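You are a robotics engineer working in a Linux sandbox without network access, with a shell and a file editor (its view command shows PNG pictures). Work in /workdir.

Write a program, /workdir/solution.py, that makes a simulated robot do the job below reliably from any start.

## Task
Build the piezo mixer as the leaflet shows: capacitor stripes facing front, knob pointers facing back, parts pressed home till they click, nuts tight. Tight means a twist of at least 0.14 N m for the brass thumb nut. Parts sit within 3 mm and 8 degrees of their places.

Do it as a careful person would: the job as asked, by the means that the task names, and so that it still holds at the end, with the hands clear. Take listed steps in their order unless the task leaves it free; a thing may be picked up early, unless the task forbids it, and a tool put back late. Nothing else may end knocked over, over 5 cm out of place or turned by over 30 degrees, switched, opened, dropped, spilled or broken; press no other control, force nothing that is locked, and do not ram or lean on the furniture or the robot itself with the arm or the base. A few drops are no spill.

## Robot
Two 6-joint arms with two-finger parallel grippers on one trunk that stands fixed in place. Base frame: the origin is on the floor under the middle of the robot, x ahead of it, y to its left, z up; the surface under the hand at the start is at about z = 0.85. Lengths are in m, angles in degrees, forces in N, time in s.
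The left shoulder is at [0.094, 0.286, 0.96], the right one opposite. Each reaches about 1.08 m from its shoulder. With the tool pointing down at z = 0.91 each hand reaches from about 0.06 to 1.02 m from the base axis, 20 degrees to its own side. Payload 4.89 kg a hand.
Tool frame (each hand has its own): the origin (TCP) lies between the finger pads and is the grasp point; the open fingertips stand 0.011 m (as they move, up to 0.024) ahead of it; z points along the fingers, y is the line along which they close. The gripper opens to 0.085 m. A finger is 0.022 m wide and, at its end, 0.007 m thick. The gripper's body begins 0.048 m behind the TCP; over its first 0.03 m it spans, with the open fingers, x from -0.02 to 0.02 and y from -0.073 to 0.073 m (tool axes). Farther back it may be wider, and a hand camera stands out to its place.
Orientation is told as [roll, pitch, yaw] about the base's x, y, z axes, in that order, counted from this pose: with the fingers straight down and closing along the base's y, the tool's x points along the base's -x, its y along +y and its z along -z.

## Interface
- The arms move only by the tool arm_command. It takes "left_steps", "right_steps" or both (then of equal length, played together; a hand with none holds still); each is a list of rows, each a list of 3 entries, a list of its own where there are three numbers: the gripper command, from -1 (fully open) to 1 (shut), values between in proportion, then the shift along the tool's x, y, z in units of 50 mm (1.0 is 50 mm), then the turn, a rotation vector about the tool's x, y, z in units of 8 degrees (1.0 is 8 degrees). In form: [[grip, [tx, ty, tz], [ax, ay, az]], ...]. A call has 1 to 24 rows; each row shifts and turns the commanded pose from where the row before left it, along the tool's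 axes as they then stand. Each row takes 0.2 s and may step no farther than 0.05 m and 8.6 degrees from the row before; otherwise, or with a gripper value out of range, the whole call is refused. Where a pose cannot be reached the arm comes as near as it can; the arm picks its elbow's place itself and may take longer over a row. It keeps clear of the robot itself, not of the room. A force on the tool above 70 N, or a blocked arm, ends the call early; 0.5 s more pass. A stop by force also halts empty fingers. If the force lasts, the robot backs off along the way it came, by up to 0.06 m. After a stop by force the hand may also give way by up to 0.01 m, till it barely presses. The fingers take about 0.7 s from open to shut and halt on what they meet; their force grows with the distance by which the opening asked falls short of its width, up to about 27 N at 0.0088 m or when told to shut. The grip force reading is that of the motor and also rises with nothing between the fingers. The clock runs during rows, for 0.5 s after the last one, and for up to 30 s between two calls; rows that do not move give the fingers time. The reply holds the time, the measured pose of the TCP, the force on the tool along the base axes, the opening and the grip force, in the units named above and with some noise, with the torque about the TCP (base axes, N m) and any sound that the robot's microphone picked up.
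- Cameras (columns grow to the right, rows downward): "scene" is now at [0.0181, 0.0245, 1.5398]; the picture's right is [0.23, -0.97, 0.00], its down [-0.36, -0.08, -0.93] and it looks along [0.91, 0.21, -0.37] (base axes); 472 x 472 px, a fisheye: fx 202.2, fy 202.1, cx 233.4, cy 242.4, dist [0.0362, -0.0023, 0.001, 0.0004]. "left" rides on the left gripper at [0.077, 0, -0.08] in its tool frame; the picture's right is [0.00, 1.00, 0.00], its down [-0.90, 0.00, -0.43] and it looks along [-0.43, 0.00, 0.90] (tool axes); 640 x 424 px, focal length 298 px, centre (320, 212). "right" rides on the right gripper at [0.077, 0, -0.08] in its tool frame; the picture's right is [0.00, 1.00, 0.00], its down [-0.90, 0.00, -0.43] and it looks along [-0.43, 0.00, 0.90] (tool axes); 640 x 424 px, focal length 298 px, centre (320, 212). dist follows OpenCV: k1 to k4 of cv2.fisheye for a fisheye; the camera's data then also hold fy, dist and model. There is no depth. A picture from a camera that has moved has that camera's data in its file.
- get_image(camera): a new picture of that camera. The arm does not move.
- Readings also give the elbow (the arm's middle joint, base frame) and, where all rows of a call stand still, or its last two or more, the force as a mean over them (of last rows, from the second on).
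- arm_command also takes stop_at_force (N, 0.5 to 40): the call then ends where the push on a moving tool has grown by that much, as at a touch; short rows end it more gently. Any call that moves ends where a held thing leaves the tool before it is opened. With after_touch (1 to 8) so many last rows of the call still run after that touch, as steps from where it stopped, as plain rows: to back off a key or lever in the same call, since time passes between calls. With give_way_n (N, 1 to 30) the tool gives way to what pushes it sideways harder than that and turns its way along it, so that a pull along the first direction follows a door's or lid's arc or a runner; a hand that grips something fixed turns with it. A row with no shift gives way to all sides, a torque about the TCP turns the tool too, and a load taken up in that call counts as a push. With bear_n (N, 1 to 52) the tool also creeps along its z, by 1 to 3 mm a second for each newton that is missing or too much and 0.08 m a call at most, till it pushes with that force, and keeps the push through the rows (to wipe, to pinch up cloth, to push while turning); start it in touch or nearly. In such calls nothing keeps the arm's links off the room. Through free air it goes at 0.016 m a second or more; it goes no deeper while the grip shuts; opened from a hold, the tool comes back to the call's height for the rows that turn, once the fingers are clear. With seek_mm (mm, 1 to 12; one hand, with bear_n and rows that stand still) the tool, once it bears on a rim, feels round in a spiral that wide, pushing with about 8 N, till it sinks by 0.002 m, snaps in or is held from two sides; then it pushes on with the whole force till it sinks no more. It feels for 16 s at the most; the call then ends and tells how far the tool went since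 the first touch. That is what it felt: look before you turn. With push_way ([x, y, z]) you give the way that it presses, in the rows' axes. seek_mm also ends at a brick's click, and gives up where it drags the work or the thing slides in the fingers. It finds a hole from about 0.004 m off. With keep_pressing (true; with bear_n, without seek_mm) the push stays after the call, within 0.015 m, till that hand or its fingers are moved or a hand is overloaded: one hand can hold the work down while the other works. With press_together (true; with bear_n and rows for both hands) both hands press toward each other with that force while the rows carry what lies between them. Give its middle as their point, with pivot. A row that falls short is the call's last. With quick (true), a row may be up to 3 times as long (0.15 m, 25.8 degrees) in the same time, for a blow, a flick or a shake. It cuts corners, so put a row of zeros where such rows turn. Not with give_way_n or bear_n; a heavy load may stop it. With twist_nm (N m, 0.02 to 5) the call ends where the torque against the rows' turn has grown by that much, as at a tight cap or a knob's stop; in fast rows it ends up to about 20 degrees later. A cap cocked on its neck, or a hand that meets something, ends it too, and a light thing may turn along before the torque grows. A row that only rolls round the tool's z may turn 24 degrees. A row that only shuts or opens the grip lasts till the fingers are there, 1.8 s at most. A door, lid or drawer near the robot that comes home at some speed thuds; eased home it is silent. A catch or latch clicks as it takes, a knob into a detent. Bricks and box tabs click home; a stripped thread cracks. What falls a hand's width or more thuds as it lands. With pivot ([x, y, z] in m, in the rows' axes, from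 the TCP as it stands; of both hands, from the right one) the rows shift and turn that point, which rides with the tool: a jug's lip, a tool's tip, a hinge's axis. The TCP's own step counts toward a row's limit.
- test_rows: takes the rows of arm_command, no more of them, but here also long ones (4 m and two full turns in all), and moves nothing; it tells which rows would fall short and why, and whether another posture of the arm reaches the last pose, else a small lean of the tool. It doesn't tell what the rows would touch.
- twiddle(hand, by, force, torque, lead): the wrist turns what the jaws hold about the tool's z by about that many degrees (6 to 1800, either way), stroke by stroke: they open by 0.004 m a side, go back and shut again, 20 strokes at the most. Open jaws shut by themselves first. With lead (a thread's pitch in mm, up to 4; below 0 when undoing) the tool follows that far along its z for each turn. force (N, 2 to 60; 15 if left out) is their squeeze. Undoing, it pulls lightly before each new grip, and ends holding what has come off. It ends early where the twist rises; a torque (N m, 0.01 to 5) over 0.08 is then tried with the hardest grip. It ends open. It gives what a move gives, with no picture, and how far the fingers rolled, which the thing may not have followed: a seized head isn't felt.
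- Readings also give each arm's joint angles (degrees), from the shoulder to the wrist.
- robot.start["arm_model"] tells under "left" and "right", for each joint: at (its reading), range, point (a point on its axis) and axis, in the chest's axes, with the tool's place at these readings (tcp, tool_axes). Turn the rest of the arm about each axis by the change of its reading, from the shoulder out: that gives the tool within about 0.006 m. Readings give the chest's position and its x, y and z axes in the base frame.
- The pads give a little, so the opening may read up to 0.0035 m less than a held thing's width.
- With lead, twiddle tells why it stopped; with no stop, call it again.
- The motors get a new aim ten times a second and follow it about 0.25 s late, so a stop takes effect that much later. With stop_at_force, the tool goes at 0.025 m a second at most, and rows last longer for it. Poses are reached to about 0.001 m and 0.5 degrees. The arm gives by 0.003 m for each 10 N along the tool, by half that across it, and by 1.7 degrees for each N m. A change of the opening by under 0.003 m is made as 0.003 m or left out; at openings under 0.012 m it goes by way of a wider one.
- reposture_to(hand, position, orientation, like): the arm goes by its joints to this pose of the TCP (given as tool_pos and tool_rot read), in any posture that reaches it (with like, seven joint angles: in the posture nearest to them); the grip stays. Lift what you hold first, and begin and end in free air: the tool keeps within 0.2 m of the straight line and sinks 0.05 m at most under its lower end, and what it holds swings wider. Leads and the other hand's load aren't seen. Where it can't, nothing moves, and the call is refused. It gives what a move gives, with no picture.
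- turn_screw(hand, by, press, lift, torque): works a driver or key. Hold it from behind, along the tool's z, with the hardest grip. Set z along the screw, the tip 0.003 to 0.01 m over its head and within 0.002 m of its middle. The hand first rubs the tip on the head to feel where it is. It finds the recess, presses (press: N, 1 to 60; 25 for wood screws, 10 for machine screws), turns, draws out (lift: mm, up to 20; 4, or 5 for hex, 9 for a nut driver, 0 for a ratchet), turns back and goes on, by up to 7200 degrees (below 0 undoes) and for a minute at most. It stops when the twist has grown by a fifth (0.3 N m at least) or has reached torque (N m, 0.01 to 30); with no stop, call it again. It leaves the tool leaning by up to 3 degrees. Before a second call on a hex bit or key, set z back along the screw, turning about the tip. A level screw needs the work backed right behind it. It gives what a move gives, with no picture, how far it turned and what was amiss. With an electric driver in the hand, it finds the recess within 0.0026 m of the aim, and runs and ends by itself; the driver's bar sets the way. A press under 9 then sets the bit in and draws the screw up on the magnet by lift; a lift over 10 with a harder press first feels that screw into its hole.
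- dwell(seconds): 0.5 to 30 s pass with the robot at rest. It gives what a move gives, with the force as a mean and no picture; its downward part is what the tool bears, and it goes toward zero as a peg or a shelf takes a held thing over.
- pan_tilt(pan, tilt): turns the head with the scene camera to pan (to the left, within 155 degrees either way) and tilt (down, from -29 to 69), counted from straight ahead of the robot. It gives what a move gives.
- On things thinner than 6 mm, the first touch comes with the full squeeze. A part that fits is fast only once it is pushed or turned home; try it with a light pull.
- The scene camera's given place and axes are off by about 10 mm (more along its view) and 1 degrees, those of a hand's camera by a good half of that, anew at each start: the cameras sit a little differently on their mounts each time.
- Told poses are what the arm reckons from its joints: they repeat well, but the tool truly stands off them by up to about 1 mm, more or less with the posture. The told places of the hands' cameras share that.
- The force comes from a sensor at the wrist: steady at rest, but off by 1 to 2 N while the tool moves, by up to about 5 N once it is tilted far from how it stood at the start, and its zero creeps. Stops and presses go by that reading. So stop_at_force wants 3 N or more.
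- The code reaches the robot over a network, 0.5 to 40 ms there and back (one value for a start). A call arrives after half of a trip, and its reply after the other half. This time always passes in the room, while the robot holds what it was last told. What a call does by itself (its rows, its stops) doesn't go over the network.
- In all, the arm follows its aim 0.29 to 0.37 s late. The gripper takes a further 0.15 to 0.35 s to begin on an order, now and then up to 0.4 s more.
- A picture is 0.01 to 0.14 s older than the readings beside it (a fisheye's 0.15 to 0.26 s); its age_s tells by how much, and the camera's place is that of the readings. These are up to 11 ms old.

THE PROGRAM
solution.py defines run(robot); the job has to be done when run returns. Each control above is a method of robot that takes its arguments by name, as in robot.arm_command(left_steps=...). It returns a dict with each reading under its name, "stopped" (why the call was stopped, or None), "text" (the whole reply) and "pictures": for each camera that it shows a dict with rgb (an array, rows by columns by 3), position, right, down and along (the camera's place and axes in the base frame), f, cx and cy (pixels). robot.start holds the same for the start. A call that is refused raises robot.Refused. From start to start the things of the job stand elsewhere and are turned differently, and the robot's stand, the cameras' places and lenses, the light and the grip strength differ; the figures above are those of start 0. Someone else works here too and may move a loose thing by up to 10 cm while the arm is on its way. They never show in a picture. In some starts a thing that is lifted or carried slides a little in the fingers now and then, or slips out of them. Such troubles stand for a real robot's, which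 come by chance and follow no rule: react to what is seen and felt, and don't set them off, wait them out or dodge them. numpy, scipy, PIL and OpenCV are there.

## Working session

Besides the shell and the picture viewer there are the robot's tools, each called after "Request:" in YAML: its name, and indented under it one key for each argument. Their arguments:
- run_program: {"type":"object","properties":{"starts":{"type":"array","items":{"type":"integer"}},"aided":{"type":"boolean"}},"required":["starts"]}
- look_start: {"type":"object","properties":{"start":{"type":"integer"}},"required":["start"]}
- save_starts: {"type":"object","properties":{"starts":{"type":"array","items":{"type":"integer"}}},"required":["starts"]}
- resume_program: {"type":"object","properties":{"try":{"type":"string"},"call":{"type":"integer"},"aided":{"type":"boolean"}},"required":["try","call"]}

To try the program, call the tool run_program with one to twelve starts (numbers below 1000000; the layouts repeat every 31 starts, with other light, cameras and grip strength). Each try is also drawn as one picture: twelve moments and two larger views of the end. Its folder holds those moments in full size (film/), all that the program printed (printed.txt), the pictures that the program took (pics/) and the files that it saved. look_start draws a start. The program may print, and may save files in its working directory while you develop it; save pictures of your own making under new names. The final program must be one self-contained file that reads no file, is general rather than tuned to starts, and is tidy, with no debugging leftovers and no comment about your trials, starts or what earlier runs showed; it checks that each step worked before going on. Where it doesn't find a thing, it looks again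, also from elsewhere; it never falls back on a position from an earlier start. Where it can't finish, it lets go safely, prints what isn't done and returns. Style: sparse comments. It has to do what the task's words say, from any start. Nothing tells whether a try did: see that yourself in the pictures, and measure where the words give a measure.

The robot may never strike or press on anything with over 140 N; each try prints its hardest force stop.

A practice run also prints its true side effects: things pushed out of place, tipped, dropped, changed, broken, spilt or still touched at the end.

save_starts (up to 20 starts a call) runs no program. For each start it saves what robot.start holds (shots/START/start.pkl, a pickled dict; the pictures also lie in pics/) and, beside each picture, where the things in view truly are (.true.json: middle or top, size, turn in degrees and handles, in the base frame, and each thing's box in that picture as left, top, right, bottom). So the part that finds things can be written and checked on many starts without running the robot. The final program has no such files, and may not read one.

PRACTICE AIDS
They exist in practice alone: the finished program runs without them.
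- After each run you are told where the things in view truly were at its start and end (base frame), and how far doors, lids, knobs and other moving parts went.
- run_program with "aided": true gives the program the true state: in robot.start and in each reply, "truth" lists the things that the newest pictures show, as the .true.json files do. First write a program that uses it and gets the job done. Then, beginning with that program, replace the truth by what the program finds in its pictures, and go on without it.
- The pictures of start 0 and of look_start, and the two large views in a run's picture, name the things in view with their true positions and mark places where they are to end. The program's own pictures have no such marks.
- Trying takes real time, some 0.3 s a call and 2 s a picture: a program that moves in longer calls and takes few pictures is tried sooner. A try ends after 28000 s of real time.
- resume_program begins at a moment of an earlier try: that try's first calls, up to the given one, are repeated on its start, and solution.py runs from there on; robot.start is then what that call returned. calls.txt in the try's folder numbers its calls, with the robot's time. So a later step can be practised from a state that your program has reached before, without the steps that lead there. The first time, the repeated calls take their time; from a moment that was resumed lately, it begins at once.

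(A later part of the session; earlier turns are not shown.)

```bash
cd /workdir && cat src/30_fit.py src/40_find.py
```

```text
RANDOM = np.random.default_rng(0)


def twist_pose(twist):
    return pose(twist[:3], cv2.Rodrigues(np.array(twist[3:], float))[0])


def pose_twist(T):
    return np.r_[T[:3, 3], np.radians(rotvec(T[:3, :3]))]


def adjoint(T):
    R = T[:3, :3]
    return np.block([[R, np.cross(T[:3, 3], R.T).T], [np.zeros((3, 3)), R]])


def spread(mm, degrees):
    """The information matrix of a pose that is known to so many mm and degrees."""
    return np.diag(1 / np.r_[np.ones(3) * mm * MM, np.radians(np.ones(3) * degrees)] ** 2)


class View:
    """A picture of a hand camera."""

    def __init__(self, picture, tool, mount, tint=None):
        self.tool, self.mount = tool, mount
        self.f, self.centre = picture["f"], np.array([picture["cx"], picture["cy"]]) - 0.5
        self.rgb = np.asarray(picture["rgb"], np.float32)
        self.size = np.array(self.rgb.shape[1::-1])
        self.tint = mat_tint(self.rgb) if tint is None else tint
        self.code = colour_codes(self.rgb, self.tint)
        self.hands, self.known = [], []
        u, v = np.meshgrid(*((np.arange(0.5, n, 2) - c) / self.f for n, c in zip(self.size, self.centre)))
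        self.rays = np.float32(np.dstack([u, v, 1 + 0 * u]))

    @property
    def camera(self):
        return self.tool @ self.mount

    def pixels(self, local):
        return local[..., :2] / np.maximum(local[..., 2:], 0.01) * self.f + self.centre

    def project(self, points):
        return self.pixels(apply(inv(self.camera), points))

    def inside(self, px, margin=2):
        return ((px > margin) & (px < self.size - 1 - margin)).all(-1)

    def expect(self, known):
        """Draws known things into the view: they hide what lies behind them, and explain their own colours."""
        self.known = self.hands + known
        nearness = np.maximum(self.rays @ np.float32(self.camera[2, :3] / (TABLE - self.camera[2, 3])), 0.5)
        paint = np.full(nearness.shape, PAINT["mat"], np.uint8)
        for shape, T in self.known:
            into = inv(self.camera) @ T
            normals = shape.all_planes[..., :3] @ into[:3, :3].T
            offsets = shape.all_planes[..., 3] + normals @ into[:3, 3]
            for solid, corners, n, d in zip(shape.solids, shape.all_corners, normals, offsets):
                local = apply(into, corners)
                px = self.pixels(local) / 2 if local[:, 2].min() > 0 else np.array([(0, 0), self.size])
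                (u0, v0), (u1, v1) = np.clip([px.min(0), px.max(0) + 2], 0, self.size // 2).astype(int)
                if u1 > u0 and v1 > v0 and local[:, 2].max() > 0 and (d < 0).any():
                    window = np.s_[v0:v1, u0:u1]
                    crossing = np.tensordot(np.float32(n / (d + 1e-12)[:, None]), self.rays[window], (1, 2))
                    entry = crossing[d < 0].min(0)
                    front = (entry > crossing[d >= 0].max(0)) & (entry > nearness[window])
                    nearness[window][front], paint[window][front] = entry[front], PAINT[solid.paint]
        self.depth, self.paint = (cv2.resize(a, self.size, interpolation=cv2.INTER_NEAREST) for a in (1 / nearness, paint))
        ground = GROUND[self.paint, self.code]
        self.ground = np.where(cv2.dilate(self.paint, disc(2)) > 0, cv2.dilate(ground, disc(2)), ground)

    def evidence(self, shape, poses):
        """For each pose: the log odds of the shape's colours, summed over its pixels, and how many of these show."""
        poses = np.float32(poses).reshape(-1, 4, 4)
        skin, to_camera = np.float32(shape.skin), np.float32(inv(self.camera)) @ poses
        turn = to_camera[:, :3, :3].transpose(0, 2, 1)
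        local = skin[:, :3] @ turn + to_camera[:, None, :3, 3]
        depth = np.maximum(local[..., 2], 0.01)
        area = np.maximum(-np.einsum("npk,npk->np", skin[:, 3:6] @ turn, local), 0) * skin[:, 6] * self.f**2 / depth**3
        u, v = ((local[..., k] / depth * self.f + (self.centre[k] + 0.5)).astype(np.int32) for k in (0, 1))
        shown = (u >= 0) & (u < self.size[0]) & (v >= 0) & (v < self.size[1])
        pixel = (v * self.size[0] + u) * shown
        area *= shown & (depth < self.depth.take(pixel) + 6 * MM)
        odds = LIKELIHOOD.take(shape.paints * LIKELIHOOD.shape[1] + self.code.take(pixel)) - self.ground.take(pixel)
        return (np.clip(odds, -2, 2) * area).sum(1), area.sum(1)

    def edge_samples(self, shape, T):
        """Indices of the shape's edge samples that this view shows."""
        to_camera = inv(self.camera) @ T
        eye = inv(to_camera)[:3, 3]
        rows = shape.edges
        ray = unit(eye - rows[:, :3])
        first, second = dot(ray, rows[:, 6:9]), dot(ray, rows[:, 9:12])
        shown = np.where(rows[:, 12] > 0, first * second < 0, np.maximum(first, second) > 0.12)
        local = apply(to_camera, rows[:, :3])
        index = np.flatnonzero(shown & self.inside(self.pixels(local), 4) & (local[:, 2] > 0.03))
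        for other, at in [(shape, T), *self.known]:
            into = inv(at) @ T
            index = index[~other.hides(apply(into, rows[index, :3]), apply(into, eye))]
        return index

    def profiles(self, shape, T, index, reach):
        """Across edge samples: steps in pixels, the edge strength at each, and the steps that a twist of the shape makes."""
        to_camera = inv(self.camera) @ T
        rows = shape.edges[index]
        local = apply(to_camera, rows[:, :3])
        px = self.pixels(local)
        along = unit(self.pixels(local + 1e-4 * rows[:, 3:6] @ to_camera[:3, :3].T) - px)
        normal = along[:, ::-1] * (1, -1)
        steps = np.arange(-2 * math.ceil(reach + 1.5), 2 * math.ceil(reach + 1.5) + 1) / 2
        across = px[:, None] + steps[:, None] * normal[:, None]
        colour = sum(cv2.remap(self.rgb, np.float32(across + s * along[:, None]), None, cv2.INTER_LINEAR) for s in (-1, 0, 1))
        ahead, behind = colour[:, 4:] + colour[:, 3:-1], colour[:, 1:-3] + colour[:, :-4]
        strength = np.linalg.norm(ahead - behind, axis=2) / (30 + 0.014 * (ahead + behind).sum(2))
        slope = np.c_[normal, -dot(normal, local[:, :2]) / local[:, 2]] * self.f / local[:, 2:]
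        return steps[3:-3], strength, np.c_[slope, np.cross(local, slope)] @ adjoint(to_camera)

    def equations(self, shape, T, index, reach):
        """Normal equations for a twist of the shape, and how many of its edge samples lie on edges of the picture."""
        if len(index) < 8:
            return np.zeros((6, 6)), np.zeros(6), 0.0
        steps, strength, slopes = self.profiles(shape, T, index, 2 * reach)
        merit = ridges(strength) * np.exp(-0.5 * (steps / reach) ** 2)
        best = merit.argmax(1)
        before, peak, after = (strength[np.arange(len(best)), best + k] for k in range(3))
        offset = steps[best] + 0.25 * np.clip((before - after) / (before - 2 * peak + after - 1e-6), -1, 1)
        weight = (merit.max(1) > 0) * peak**2 / (peak**2 + 1)
        found = weight @ np.exp(-0.5 * (offset / 0.8) ** 2)
        weight *= min(1, 60 / len(index)) / (1 + (offset / (0.6 * reach)) ** 2) ** 2
        return slopes.T * weight @ slopes, slopes.T @ (weight * offset), found


def ridges(strength):
    before, peak, after = strength[:, :-2], strength[:, 1:-1], strength[:, 2:]
    return ((peak >= before) & (peak > after)) * peak / (peak + 1.8)


def fit_edges(views, shape, T, prior, reaches=(3, 2, 1.2, 0.8), anchor=None):
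    """Refines a pose; prior tells how well the anchor (T itself if none) is known, in the shape's axes."""
    anchor = T if anchor is None else anchor
    for reach in reaches:
        samples = [view.edge_samples(shape, T) for view in views]
        for _ in range(3):
            H, g, found = map(sum, zip(*(view.equations(shape, T, index, reach) for view, index in zip(views, samples))))
            T = T @ twist_pose(np.linalg.solve(H + prior, g - prior @ pose_twist(inv(anchor) @ T)))
    return T, found / max(1, sum(map(len, samples)))


def leaps(views, shape, T, prior, count=4):
    """A few poses about T, within what prior allows, that lay many of the shape's edges on those of the pictures."""
    root, tables, slopes = np.linalg.cholesky(np.linalg.inv(prior)), [], []
    for view in views:
        index = view.edge_samples(shape, T)
        if len(index) >= 8:
            _, strength, slope = view.profiles(shape, T, index[::1 + len(index) // 400], 30)
            tables.append(cv2.GaussianBlur(ridges(strength), (11, 1), 2) * 5)
            slopes.append(slope @ root)
    if not tables:
        return [T]
    table, slope = np.concatenate(tables), np.float32(np.concatenate(slopes))
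    middle = table.shape[1] // 2

    def merit(draws):
        columns = np.clip(2 * np.float32(draws) @ slope.T + (middle + 0.5), 0, 2 * middle).astype(np.int32)
        return table.take(columns + table.shape[1] * np.arange(len(table))).mean(-1) - 0.006 * dot(draws, draws)

    draws = RANDOM.standard_normal((4000, 6)) * 1.2
    draws = draws[np.argsort(-merit(draws))[:40]]
    for scale in (0.3, 0.15, 0.08):
        family = draws[:, None] + scale * np.r_[np.zeros((1, 6)), RANDOM.standard_normal((30, 6))]
        draws = family[np.arange(len(draws)), merit(family).argmax(1)]
    chosen = []
    for draw in draws[np.argsort(-merit(draws))]:
        if all(np.std(slope @ (draw - other)) > 1 for other in chosen):
            chosen.append(draw)
    return [T @ twist_pose(root @ draw) for draw in chosen[:count]]


def rough_mount(view, tips):
    """The camera's place on the hand that lays the fingertips' edges on those in its picture."""
    index = view.edge_samples(tips, view.tool)[::2]
    local = apply(inv(LENS), tips.edges[index, :3])
    along = unit(view.pixels(local + 1e-4 * tips.edges[index, 3:6] @ LENS[:3, :3]) - view.pixels(local))
    grey = cv2.GaussianBlur(np.log(view.rgb.mean(2) + 20), (0, 0), 1.0)
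    gradient = np.dstack([cv2.Sobel(grey, -1, 1, 0), cv2.Sobel(grey, -1, 0, 1)]) / 8
    gradient /= np.linalg.norm(gradient, axis=2, keepdims=True) + 0.03
    best = np.zeros(3)
    for reach, step in ((15, 1.0), (1, 0.25)):
        axis = np.arange(-reach, reach + step, step) * MM
        shifts = best + np.stack(np.meshgrid(axis, axis, axis), -1).reshape(-1, 3)
        px = view.pixels(local - shifts[:, None]).astype(np.float32)
        found = cv2.remap(gradient, px, None, cv2.INTER_LINEAR)
        best = shifts[np.abs(dot(found, along[:, ::-1] * (1, -1))).mean(1).argmax()]
    return LENS @ pose(best)


SPINS = np.array([pose(R=rot(EZ, angle)) for angle in range(0, 360, 4)])


class Form:
    """What a kind of thing looks like, and how it can lie: turned by one of rests, the usual one first."""

    def __init__(self, solids, paint, step, rests=(np.eye(3),), spin=0, yaw=1, stand=0):
        self.shape, self.sketch = Shape(solids, min(2, step / 2), step / 2), Shape(solids, 99, step)
        self.paint, self.rests = PAINT[paint], rests
        self.spin, self.yaw, self.stand = spin, yaw, stand * MM
        self.middle, self.radius = self.shape.middle, self.shape.radius
        self.large = self.radius > 0.05
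        if self.large:
            self.shape.drop_covered_skin()
            self.sketch.drop_covered_skin()
        self.body = Shape([s for s in solids if s.seen], 99, 1.5 * step).points
        self.details = Shape([s for s in solids if not s.seen], 99, 1) if spin else None
        main = self.sketch.skin[self.sketch.paints == self.paint]
        self.area, self.heart = main[:, 6].sum() / (1.5 if self.large else 3), main[:, :3].mean(0)

    def gap(self, poses, ground):
        """How far the thing is above the table, or above the relief of what lies there; pins may sink into that."""
        poses = np.reshape(poses, (-1, 4, 4))
        gap = (poses[:, 2, :3] @ self.shape.outer.T).min(1) + poses[:, 2, 3] - TABLE - self.stand
        if ground is None:
            return gap
        points = self.body @ poses[:, :3, :3].transpose(0, 2, 1) + poses[:, None, :3, 3]
        inner = 0.85 * points + 0.15 * points.mean(1, keepdims=True)
        return np.minimum(gap, (points[..., 2] - ground.under(inner, 0)).min(1))

    def rested(self, poses, ground=None, level=True):
        """The poses lifted out of the ground; level ones are also let down on it."""
        gap = self.gap(poses, ground)
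        return shifted(poses, -(gap if level else np.minimum(gap, 0))[:, None] * EZ)

    def at(self, centres, turns):
        poses = np.tile(np.eye(4), (len(turns), 1, 1))
        poses[:, :3, :3], poses[:, :3, 3] = turns, centres - turns @ self.middle
        return poses

    def lying(self, point, rests, step, ground=None):
        """Level poses at a point, at every so many degrees."""
        turns = np.array([rot(EZ, yaw) @ rest for rest in rests for yaw in range(0, 360, step)])
        return self.rested(self.at(point, turns), ground)

    def play(self, mm, degrees, level):
        """How far a pose may be off: mm and degrees along the base's axes, then degrees about its own axis."""
        free, tilt = not level or self.stand > 0, min(degrees, 0.1 * mm / self.radius)
        return np.array([mm, mm, free * min(mm, 3), free * tilt, free * tilt, self.yaw * degrees, 2 * self.spin * degrees])

    def settled(self, T, ground):
        """The pose set level on the ground if it nearly is, and whether it is."""
        up = T[2, :3]
        level = max([*np.eye(3), *-np.eye(3), self.spin * unit(up * (1, 1, 0))], key=up.dot)
        upright = self.at(apply(T, self.middle), (T[:3, :3] @ Rotation.align_vectors(up, level)[0].as_matrix())[None])
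        if level @ up > math.cos(math.radians(6)) and abs(self.gap(upright, ground)[0]) < 3 * MM:
            return self.rested(upright, ground)[0], True
        return T, False


def evidence(views, shape, poses):
    return sum(np.array(view.evidence(shape, poses)) for view in views)


def likeness(views, form, T):
    """The mean log odds of a thing's pixels, from -2 to 2, and their number."""
    odds, area = evidence(views, form.shape, T)[:, 0]
    return odds / (area + 20), area


def quality(views, form, T, found):
    return found + 0.2 * likeness(views, form, T)[0]


def climb(views, form, seeds, play, ground=None):
    """The pose that best explains the colours, and its log odds; play gives the first steps, as Form.play does."""
    poses, value = seeds, evidence(views, form.sketch, seeds)[0]
    for keep, scale in ((24, 1), (16, 0.8), (10, 0.6), (6, 0.4), (3, 0.3), (2, 0.2), (1, 0.12), (1, 0.07)):
        best = np.argsort(-value)[:keep]
        poses, value = poses[best], value[best]
        parents = np.repeat(poses, 240 // keep, 0)
        noise = RANDOM.standard_normal((len(parents), 7)) * play * scale
        turn, spin = (Rotation.from_rotvec(v, degrees=True).as_matrix() for v in (noise[:, 3:6], noise[:, 6:] * EZ))
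        centres = parents[:, :3, :3] @ form.middle + parents[:, :3, 3] + MM * noise[:, :3]
        children = form.at(centres, turn @ parents[:, :3, :3] @ spin)
        if ground is not None:
            children = form.rested(children, ground, level=play[2] == 0)
        values = np.c_[value, evidence(views, form.sketch, children)[0].reshape(len(poses), -1)]
        family = np.concatenate([poses[:, None], children.reshape(len(poses), -1, 4, 4)], 1)
        poses, value = family[np.arange(len(poses)), values.argmax(1)], values.max(1)
    return poses[0], value[0]


def information(form, T, play, axes=np.eye(3)):
    """A play as climb takes it, as an information matrix in the thing's axes."""
    into = adjoint(inv(T) @ pose(apply(T, form.middle), axes))
    covariance = into @ np.linalg.inv(spread(np.maximum(play[:3], 0.05), np.maximum(play[3:6], 0.03))) @ into.T
    covariance[5, 5] += math.radians(play[6]) ** 2
    return np.linalg.inv(covariance)


def sightings(views, form):
    """Points where the views show patches of a thing's main colour, the best first."""
    found = []
    for view in views:
        odds = LIKELIHOOD[form.paint].take(view.code) - view.ground
        mask = (odds > 1) & (view.depth < 0.6) & ~np.isin(view.paint, (PAINT["pad"], PAINT["paper"]))
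        mask = cv2.morphologyEx(np.uint8(mask), cv2.MORPH_OPEN, np.ones((2, 2), np.uint8))
        count, label, _, centres = cv2.connectedComponentsWithStats(cv2.dilate(mask, disc(3)))
        for area, centre in zip(np.bincount(label[mask > 0], minlength=count)[1:], centres[1:]):
            ray = view.camera[:3, :3] @ np.r_[(centre - view.centre) / view.f, 1]
            depth = view.depth[int(centre[1]), int(centre[0])] - 0.01 / max(-ray[2], 0.1)
            share = area * (depth / view.f) ** 2 / form.area
            if 0.06 < share < 3 and unit(ray)[2] < -0.5:
                found.append((abs(math.log(share)), view.camera[:3, 3] + depth * ray))
    points = []
    for _, point in sorted(found, key=lambda f: f[0]):
        if all(np.linalg.norm(point - other) > form.radius for other in points):
            points.append(point)
    return points


def pose_near(views, form, point, ground=None):
    """The likeliest pose of a thing whose main colour shows at a point, and whether it rests level."""
    step = 0.2 * form.radius / MM
    flat, free = form.play(step, 10, True) * (1, 1, 0, 0, 0, 1, 1), form.play(step, 12, False)
    tries = []
    for rank, (_, rests) in enumerate(itertools.groupby(form.rests, lambda rest: round(rest[2, 2]))):
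        seeds = form.lying(point, list(rests), 20)
        seeds = form.rested(shifted(seeds, seeds[:, :3, :3] @ (form.middle - form.heart)), ground)
        tries.append((*climb(views, form, seeds, flat, ground), 0.06 * rank))
    if ground is not None:
        tumbled = form.at(point + RANDOM.normal(0, 3 * MM, (600, 3)), Rotation.random(600, RANDOM).as_matrix())
        for seeds in (np.array([T for T, _, _ in tries]), form.rested(tumbled, ground, level=False)):
            T, _ = climb(views, form, seeds, free, ground)
            tries.append((*climb(views, form, T[None], free / 2, ground), 0.15))
    most, fits = max(abs(value) for _, value, _ in tries) + 1, []
    for T, value, handicap in sorted(tries, key=lambda t: -t[1])[:3]:
        T, level = form.settled(T, ground)
        T, found = refit(views, form, T, form.play(2, 3, level))
        fits.append((found + value / most - handicap, T, level))
    return max(fits, key=lambda fit: fit[0])[1:]


def refit(views, form, T, play, axes=np.eye(3), any_spin=False):
    """The pose near T that best fits the pictures' edges and colours, and the share of its edges that are found."""
    prior = information(form, T, play, axes)

    def merit(fit):
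        off = pose_twist(inv(T) @ fit[0])
        return quality(views, form, *fit) - 0.008 * off @ prior @ off

    fits = [fit_edges(views, form.shape, at, prior, (1.5, 0.8), T) for at in leaps(views, form.shape, T, prior)]
    best = max(fits, key=merit)
    if any_spin and form.spin:
        turned = best[0] @ SPINS[evidence(views, form.shape, best[0] @ SPINS)[0].argmax()]
        best = max(best, refit(views, form, turned, play * np.r_[[0.4] * 6, 1], axes), key=lambda fit: quality(views, form, *fit))
    return best


def right_way_round(views, form, T, play):
    """Refines the pose of a round thing that lies on its side; its small details tell which end is which."""
    fits, heart = [], form.heart * EZ
    for angle in (0, 180):
        at, found = refit(views, form, T @ pose(heart, rot(EX, angle)) @ pose(-heart), play, any_spin=True)
        odds, area = evidence(views, form.details, at @ SPINS)
        best = (evidence(views, form.shape, at @ SPINS)[0] + 3 * odds).argmax()
        fits.append((found + 0.2 * odds[best] / (area[best] + 5), at @ SPINS[best]))
        dbg("  end", f"f{found:.2f} pins {odds[best] / (area[best] + 5):.2f}")
    return max(fits, key=lambda fit: fit[0])[1]
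```

```bash
cd /workdir && cat src/45_bench.py src/50_room.py src/55_grasp.py
```

```text
GRID = np.stack(np.meshgrid(np.arange(0.1, 1.35, 0.005), np.arange(-0.5, 1, 0.005), [TABLE], indexing="ij"), -1)[:, :, 0]


class Thing:
    def __init__(self, name, form):
        self.name, self.form = name, form
        self.pose, self.level, self.last_seen, self.inspected, self.home = None, True, None, False, None

    @property
    def middle(self):
        return apply(self.pose, self.form.middle)

    @property
    def askew(self):
        """Whether a small thing lies otherwise than is usual for it."""
        usual = self.level and abs(self.pose[2, :3] @ self.form.rests[0][2]) > 0.9 and self.pose[2, 2] > -0.9
        return not self.form.large and not usual

    def lose(self):
        if self.pose is not None:
            self.pose, self.last_seen, self.inspected = None, self.middle, False


def table_map(views, paint):
    """The cells of the table's plane that show a paint in some view."""
    cells = np.zeros(GRID.shape[:2], np.uint8)
    for view in views:
        mask = np.uint8((LIKELIHOOD[PAINT[paint]] > LIKELIHOOD.min(0) + 1.5).take(view.code))
        cells |= cv2.remap(mask, np.float32(view.project(GRID)), None, cv2.INTER_NEAREST)
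    return cv2.morphologyEx(cells, cv2.MORPH_OPEN, disc(2))


def mat_edges(views):
    """The x of the mat's front and back and the y of its right and left, as far as the views show it."""
    count, label, stats, _ = cv2.connectedComponentsWithStats(table_map(views, "mat"))
    if count < 2:
        raise Trouble("the mat isn't in sight")
    mat = label == 1 + stats[1:, 4].argmax()
    return (*GRID[mat.sum(1) > 10, 0, 0][[0, -1]], *GRID[0, mat.sum(0) > 10, 1][[0, -1]])


class Bench:
    """What is known of the table and the things on it."""

    def __init__(self, things):
        self.things, self.furniture = things, []

    def measure(self, views):
        """Finds the mat, the walls at its left and back, the leaflet on it and the clutter to its right."""
        self.front, back, self.right, self.wall = mat_edges(views)
        x, y = GRID[..., 0], GRID[..., 1]
        paper = table_map(views, "paper") > table_map(views, "mat")
        paper &= (x > self.front + 0.2) & (y > self.right) & (y < self.wall)
        paper = cv2.morphologyEx(np.uint8(paper), cv2.MORPH_OPEN, np.ones((1, 69), np.uint8)) > 0
        rows = np.flatnonzero(paper.any(1))
        foot, left = (x[rows[0], 0] - 0.005, y[0, paper[rows[0]]].max()) if len(rows) else (back - 0.2, self.wall)
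        self.foot = foot
        foot, left, back, right, front = np.array([foot, left, back, self.right, self.front]) / MM
        solids = [box(foot + 100 + 5 * i, left - 210, 200 - 10 * i, 440, 17 * i, 17 * i + 17, "paper") for i in range(16)]
        solids += [box(back + 200, 0, 400, 2000, 0, 1000, "paper"), box(foot + 180, right - 300, 400, 600, 0, 320, "paper"),
                   box(front + 500, right - 335, 1000, 600, 0, 45, "paper")]
        self.furniture = [(Shape(solids, 2000, 2000), pose(TABLE * EZ))]

    def placed(self, *without):
        return self.furniture + [(t.form.shape, t.pose) for t in self.things if t.pose is not None and t not in without]

    def on_mat(self, point):
        return self.front < point[0] < self.foot + 0.15 and self.right < point[1] < self.wall

    def ground_at(self, point, form):
        """The relief of the large things if a small thing at a point may rest on one of them."""
        large = [(t.form.shape, t.pose) for t in self.things if t.form.large and t.pose is not None]
        near = [(shape, T) for shape, T in large if shape.depth(apply(inv(T), point)) < form.radius]
        return Relief(near, self.wall) if near and not form.large else None

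    def show(self, views, *without):
        for view in views:
            view.expect(self.placed(*without))

    def find(self, views):
        """Looks for all things whose place isn't known, the large ones first."""
        lost = [t for t in self.things if t.pose is None]
        for group in [[t] for t in lost if t.form.large] + [[t for t in lost if not t.form.large]]:
            if not group:
                continue
            self.show(views)
            sites = self.sites(views, dict.fromkeys(t.form for t in group))
            worth = [[site[t.form][0] if t.form in site else 0 for site in sites] for t in group]
            for row, column in zip(*linear_sum_assignment(worth, maximize=True)):
                if worth[row][column] > 0.3:
                    thing, (_, T, level) = group[row], sites[column][group[row].form]
                    form, play = thing.form, thing.form.play(2, 3, level)
                    turned = [T @ pose(R=rot(EZ, angle)) for angle in (0, 180)[:1 + (thing.name == "rack")]]
                    fits = [refit(views, form, at, play) for at in turned]
                    thing.pose, thing.level = max(fits, key=lambda fit: fit[1])[0], level
                    if form.spin and abs(T[2, 2]) < 0.9:
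                        thing.pose = right_way_round(views, form, thing.pose, play)
                    dbg("found", thing.name, thing.middle / MM, T[2, :3] * 10, level, round(worth[row][column], 2), ERR(thing))

    def sites(self, views, forms):
        """For each place where one of some forms may lie: how well each of them fits there, and how it would lie."""
        candidates = []
        for form in forms:
            for point in [p for p in sightings(views, form) if self.on_mat(p)][:2 if form.large else 8]:
                showing = [v for v in views if v.inside(v.project(point), -20 - 800 * form.radius)]
                T, level = pose_near(showing, form, point, self.ground_at(point, form))
                like, area = likeness(showing, form, T)
                free = not any(overlap(form, T, t.form, t.pose) for t in self.things if t.pose is not None)
                if like > 0.3 and area > 120 and free and self.on_mat(apply(T, form.middle)):
                    candidates.append((like * area, like, form, T, level))
        leaders, sites = [], []
        for odds, like, form, T, level in sorted(candidates, key=lambda c: -c[0]):
            same = [i for i, (_, other, at) in enumerate(leaders) if overlap(form, T, other, at) or overlap(other, at, form, T)]
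            if not same:
                same = [len(sites)]
                leaders.append((odds, form, T))
                sites.append({})
            sites[same[0]].setdefault(form, (like * odds / leaders[same[0]][0], T, level))
        return sites

    def review(self, view, *without):
        """Looks anew for things that a view should show and doesn't, and for those that are missing."""
        for thing in [t for t in self.things if t.pose is not None and t not in without]:
            distance = np.linalg.norm(thing.middle - view.camera[:3, 3])
            if distance < 0.4 and view.inside(view.project(thing.middle), 20):
                self.show([view], thing)
                like, area = likeness([view], thing.form, thing.pose)
                if like < -0.2 and area > 0.5 * thing.form.area * (view.f / distance) ** 2:
                    dbg("DOUBT", thing.name, round(like, 2), int(area), ERR(thing))
                    self.track(thing, [view], 3, 8)
        self.find([view])

    def track(self, thing, views, mm, degrees):
        """Refines the pose of a thing on the table from close views; false if they show that it isn't there."""
        form, upright = thing.form, thing.pose[2, 2] > 0.7
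        self.show(views, thing)
        play = form.play(mm, degrees, thing.level) * (1, 1, 1, 1, 1, 1, upright)
        T, found = refit(views, form, thing.pose, play, any_spin=upright)
        like, area = likeness(views, form, T)
        dbg("  track", thing.name, DIFF(thing.pose, T), f"f{found:.2f} l{like:.2f}", int(area), ERR(thing, T))
        if area > (6000 if form.large else 300):
            if found > 0.3 and found + 0.2 * like > 0.5:
                thing.pose = T
            else:
                thing.lose()
        return thing.pose is not None

    def track_held(self, thing, view):
        """Refines the pose of a thing in the fingers, allowing for a slide only where the view shows one."""
        form, axes = thing.form, view.tool[:3, :3]
        self.show([view], thing)
        standing = abs(thing.pose[:3, 2] @ axes[:, 2]) > 0.7
        play = np.array([0.5, 0.3, 0.2, 0, 0.2, 0.3 * form.yaw, 2.5 * form.spin * standing])
        T, found = refit([view], form, thing.pose, play, axes)
        play = np.array([1.5, 0.3, 3, 0, min(4, 0.2 / form.radius), 0.3 * form.yaw, 5 * form.spin * standing])
        slid, found_slid = refit([view], form, thing.pose, play, axes, any_spin=standing)
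        dbg("  held", thing.name, DIFF(thing.pose, T, axes), f"f{found:.2f} l{likeness([view], form, T)[0]:.2f}", ERR(thing, T))
        distance, angle = gap_between(T, slid)
        dbg("    alt", DIFF(thing.pose, slid, axes), f"{found_slid - found:.2f}")
        if found_slid > found + 0.08 and (distance > 1.2 * MM or angle > 6):
            T, found = slid, found_slid
            dbg("  SLID", thing.name, DIFF(thing.pose, T, axes), f"f{found:.2f} l{likeness([view], form, T)[0]:.2f}", ERR(thing, T))
        if quality([view], form, T, found) < 0.3:
            raise Trouble(f"the {thing.name} sits askew in the fingers")
        thing.pose = T

    def relief(self, *without):
        return Relief(self.placed(*without), self.wall)

    def free_spots(self, relief):
        """Bare places on the mat, those that both hands reach best coming first."""
        points = GRID[::2, ::2].reshape(-1, 3)
        x, y = points[:, 0], points[:, 1]
        points = points[(x > self.front + 0.07) & (x < self.foot - 0.1) & (y > self.right + 0.06) & (y < self.wall - 0.2)]
        points, spots = points[relief.under(points, 56) <= TABLE + MM], []
        for point in points[np.argsort(np.hypot(points[:, 0] - 0.42, points[:, 1] - 0.03))]:
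            if len(spots) < 4 and all(np.linalg.norm(point - spot) > 0.07 for spot in spots):
                spots.append(point)
        return spots


def overlap(form, T, other, at):
    """Whether a good part of a thing would lie inside another."""
    core = 0.7 * form.body + 0.3 * form.middle
    return np.mean(other.shape.depth(apply(inv(at) @ T, core)) < -0.5 * MM) > 0.2


@functools.cache
def hand_points(opening_mm, shut_mm):
    """Points on the fingertips and on the rest of the hand, in the tool frame."""
    solids = finger_solids(opening_mm * MM, shut_mm * MM)
    tips, rest = Shape(solids[:4], 3, 4), Shape(solids[4:] + body_solids(), 8, 9)
    return [np.float32(np.concatenate([s.points, s.edges[:, :3], *s.corners])) for s in (tips, rest)]


def arm_points(side, q):
    """Points along the middle of the arm's links."""
    tool, corner = chain(side, q)
    top, elbow, fore, fore_end, knee, wrist = np.moveaxis(corner, 1, 0)
    z, inward = tool[:, :3, 2], unit(knee - fore_end)
    links = ((top, elbow, 5), (fore - 0.035 * inward, fore_end, 10), (fore_end - 0.02 * inward, knee + 0.03 * inward, 5),
             (knee, wrist + 0.3 * (wrist - knee), 4), (wrist - 0.03 * z, wrist + 0.11 * z, 4))
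    return np.concatenate([np.linspace(a, b, count, axis=1) for a, b, count in links], 1)


class Relief:
    """The heights of everything on the table in cells of 1 mm, and the wall on the left."""

    CORNER, CELLS = np.array([0.1, -0.6]), (1280, 1440)

    def __init__(self, placed, wall):
        self.wall = wall
        height = np.full(self.CELLS, TABLE, np.float32)
        for corners in sorted((apply(T, c) for shape, T in placed for c in shape.corners), key=lambda c: c[:, 2].max()):
            outline = np.rint(hull((corners[:, :2] - self.CORNER)[:, ::-1] / MM - 0.5)).astype(np.int32)
            cv2.fillConvexPoly(height, outline, max(TABLE, corners[:, 2].max()))
        self.maps = {0: (height, 1)}

    def widened(self, mm):
        if mm not in self.maps:
            cell = 1 if mm < 6 else 2 if mm < 20 else 8
            coarse = cv2.dilate(self.maps[0][0], np.ones((cell, cell), np.uint8), anchor=(0, 0))[::cell, ::cell]
            self.maps[mm] = cv2.dilate(coarse, disc(round(mm / cell))), cell
        return self.maps[mm]

    def under(self, points, mm):
        height, cell = self.widened(mm)
        i, j = (np.clip(((points[..., k] - self.CORNER[k]) / (cell * MM)).astype(np.int32), 0, height.shape[k] - 1)
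                for k in (0, 1))
        return height[i, j]

    def above(self, poses, points, mm):
        """For each pose: how far the points stay above all that lies within mm to their side."""
        poses = np.float32(poses).reshape(-1, 4, 4)
        world = points @ poses[:, :3, :3].transpose(0, 2, 1) + poses[:, None, :3, 3]
        clear = (world[..., 2] - self.under(world, mm)).min(1)
        return np.where(world[..., 1].max(1) < self.wall - 5 * MM, clear, -1)

    def arm_clear(self, side, q):
        points = arm_points(side, q)
        return ((points[..., 2] - 0.055 > self.under(points, 48)) & (points[..., 1] < self.wall - 0.055)).all(1)

    def room_for(self, tools, opening, shut):
        """0 where the hand doesn't fit at a tool pose, 1 where it just fits, 2 where it has room to spare."""
        tips, rest = hand_points(round(opening / MM), round(shut / MM))
        fits = (self.above(tools, tips, 2) > 0.5 * MM) & (self.above(tools, rest, 6) > 3 * MM)
        room = fits.astype(int)
        if fits.any():
            room[fits] += (self.above(tools[fits], tips, 5) > 0.5 * MM) & (self.above(tools[fits], rest, 12) > 7 * MM)
        return room

    def headroom(self, tools, opening, load=None):
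        """How far hand and load stay above what they might brush on their way."""
        points = np.concatenate(hand_points(5 * math.ceil(opening / MM / 5 - 0.1), 5 * math.floor(opening / MM / 5)))[::2]
        return self.above(tools, points if load is None else np.r_[points, np.float32(load)], 12)

    def transit(self, side, start, goal, opening, load=None):
        """Tool poses from one set of joint angles to another, lifted over what lies between."""
        t = np.linspace(0, 1, 61)[:, None]
        ease, bump = np.clip(1.3 * t - 0.15, 0, 1), np.clip(np.minimum(t, 1 - t) / 0.2, 0, 1)
        needed = np.minimum(15 * MM, self.headroom(chain(side, [start, goal])[0], opening, load).min() - 3 * MM)
        for lift, swing in ((0, 0), (3, 0), (6, 0), (6, 8), (10, 0), (15, 0), (15, 12), (25, 0), (25, 20)):
            q = start + (ease if lift else t) * (goal - start) + bump * (swing * SIDE[side], -lift, 0, -lift, 0, 0)
            tools = chain(side, q)[0]
            if ((q > np.minimum(JOINT_LOW, np.minimum(start, goal)) - 4).all() and self.arm_clear(side, q[4:-4]).all()
                    and self.headroom(tools[2:-2], opening, load).min() > needed):
                return thinned(tools)
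        return None


def thinned(tools):
    """Few poses that follow the same way, each within one row of the last."""
    kept = [tools[0]]
    for tool, following in zip(tools[1:], tools[2:]):
        distance, angle = gap_between(kept[-1], following)
        if distance > 0.045 or angle > 8.2:
            kept += line(kept[-1], tool, 0.046, 8.3)
    return kept[1:] + line(kept[-1], tools[-1], 0.046, 8.3)


FINGER_GAP, RELEASE_GAP = 5 * MM, 3.5 * MM


class Grasps:
    """Ways to pinch a part: tool poses in its frame, with widths and costs."""

    def __init__(self, pinches, angles=range(0, 360, 5)):
        """angles: of the fingers about the closing axis; at 0 they lie across the part, at 90 they point down it."""
        rows = []
        for axis, width, middle, deep, cost in pinches:
            for angle in angles:
                z = rot(axis, angle) @ np.cross(axis, EZ)
                rows.append(np.r_[np.cross(axis, z), axis, z, np.r_[middle, width, deep] * MM, cost])
        rows = np.array(rows)
        self.axes, self.middle = rows[:, :9].reshape(-1, 3, 3).transpose(0, 2, 1), rows[:, 9:12]
        self.width, self.deep, self.cost = rows[:, 12], rows[:, 13:14], rows[:, 14]

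    def where(self, chosen):
        some = copy.copy(self)
        vars(some).update({name: values[chosen] for name, values in vars(self).items()})
        return some

    def clear_of(self, floors):
        """Tool poses with the fingertips kept above floors (normal and height in the part's frame), and their costs."""
        x, y, z = np.moveaxis(self.axes, 2, 0)
        tip = self.middle + self.deep * z
        usable = np.ones(len(tip), bool)
        for normal, height in [*floors] * 2:
            low = tip @ normal - 11 * MM * np.abs(x @ normal) - (self.width / 2 + 12 * MM) * np.abs(y @ normal)
            way = normal - (y @ normal)[:, None] * y
            tip = tip + way * (np.maximum(height - low, 0) / np.maximum(way @ normal, 0.1))[:, None]
            usable &= z @ normal < -0.35
        past, aside = dot(tip - self.middle, z), np.abs(dot(tip - self.middle, x))
        usable &= (past > 0) & (aside < 11 * MM)
        tools = np.tile(np.eye(4), (len(tip), 1, 1))
        tools[:, :3, :3], tools[:, :3, 3] = self.axes, tip - finger_reach(self.width)[:, None] * z
        cost = self.cost + 0.4 * np.maximum(5 - past / MM, 0) + 0.3 * np.maximum(aside / MM - 5, 0)
        return tools[usable], self.width[usable], cost[usable]


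def flat_pinches(axis, width, height, deep, cost=0.0, y=0.0):
    """Pinches of two faces at a height of the part (mm), with the fingertips reaching deep past that point."""
    return [(s * axis, width, (0, y, height), deep, cost) for s in (-1, 1)]


def round_pinches(width, height, deep, cost=0.0, angles=range(0, 360, 10)):
    return [(rot(EZ, angle) @ EY, width, (0, 0, height), deep, cost) for angle in angles]


def loose_pinches(points):
    """Level pinches across a thing however it lies, given by points about its middle; skew ones cost more."""
    axes = np.array([rot(EZ, angle) @ EY for angle in range(0, 360, 10)])
    spans = [points[np.abs(points @ np.cross(axis, EZ)) < 11 * MM] @ axis / MM for axis in axes]
    widths = np.array([np.ptp(span) for span in spans])
    skew = widths - np.min([np.roll(widths, k) for k in range(-4, 5)], 0)
    return [(axis, np.ceil(np.ptp(span)), axis * (span.min() + span.max()) / 2, 7, extra / 4)
            for axis, span, extra in zip(axes, spans, skew)]


def level_floor(at, height=TABLE):
    """A plane just over a height, in the frame of a part at a pose."""
    return at[2, :3], height + 2 * MM - at[2, 3]


def posture(side, tools, lift=0.05):
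    """Joint angles at tool poses, and what each costs: infinite where it, or the way up from it, is out of reach."""
    q, fine = joints_for(side, tools)
    high, fine_high = joints_for(side, shifted(tools, lift * EZ))
    lean = np.degrees(np.arccos(np.clip(-tools[:, 2, 2], -1, 1)))
    cost = (lean / 30) ** 2 + np.maximum(30 - high[:, 2], 0) / 10 + np.maximum(np.abs(q[:, 5]) - 150, 0) / 15
    return q, np.where(fine & fine_high & (lean < 68) & (np.abs(high - q).max(1) < 45), cost, np.inf)


class Carry:
    """One hand's plan to take a part from one pose to another."""

    def __init__(self, arm, grasp, width, end, cost):
        self.arm, self.grasp, self.width, self.end, self.cost = arm, grasp, width, end, cost
        self.loose = False


def plan_carry(arm, grasps, start, ends, floors, relief, extra=None):
    """The cheapest carry from start to any of ends, or None; extra gives further costs of grasps."""
    heights = {TABLE, round(float(relief.under(start[:3, 3], 24)), 3)}
    held, width, cost = map(np.concatenate, zip(*(grasps.clear_of([level_floor(start, h), *floors]) for h in heights)))
    if not len(held):
        return None
    q_pick, pick_cost = posture(arm.side, start @ held)
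    cost = cost + pick_cost + 6 * np.abs((start @ held)[:, 2, 1]) + np.abs(q_pick[:, 5] - arm.joints[5]) / 600
    if extra:
        cost = cost + extra(held)
    usable = np.isfinite(cost) & relief.arm_clear(arm.side, q_pick)
    if not usable.any():
        return None
    held, width, cost, q_pick = held[usable], width[usable], cost[usable], q_pick[usable]
    places = (np.array(ends)[:, None] @ held).reshape(-1, 4, 4)
    of = np.tile(np.arange(len(held)), len(ends))
    q_place, place_cost = posture(arm.side, places)
    total = cost[of] + place_cost + np.abs(q_place[:, 5] - q_pick[of, 5]) / 400
    order = np.argsort(total)[:np.isfinite(total).sum()]
    pick_room, best = np.full(len(held), -1), None
    for first in range(0, len(order), 60):
        batch = order[first:first + 60]
        if best and total[batch[0]] >= best.cost:
            break
        batch = batch[relief.arm_clear(arm.side, q_place[batch])]
        for w in np.unique(width[of[batch]]):
            some = batch[width[of[batch]] == w]
            new = np.unique(of[some][pick_room[of[some]] < 0])
            pick_room[new] = relief.room_for(start @ held[new], w + 2 * FINGER_GAP, w)
            some = some[pick_room[of[some]] > 0]
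            for k, room in zip(some, relief.room_for(places[some], w + 2 * RELEASE_GAP, w)):
                price = total[k] + 1.5 * (2 - pick_room[of[k]]) + 0.7 * (2 - room)
                if room and (best is None or price < best.cost):
                    best = Carry(arm, held[of[k]], w, ends[k // len(held)], price)
    return best
```

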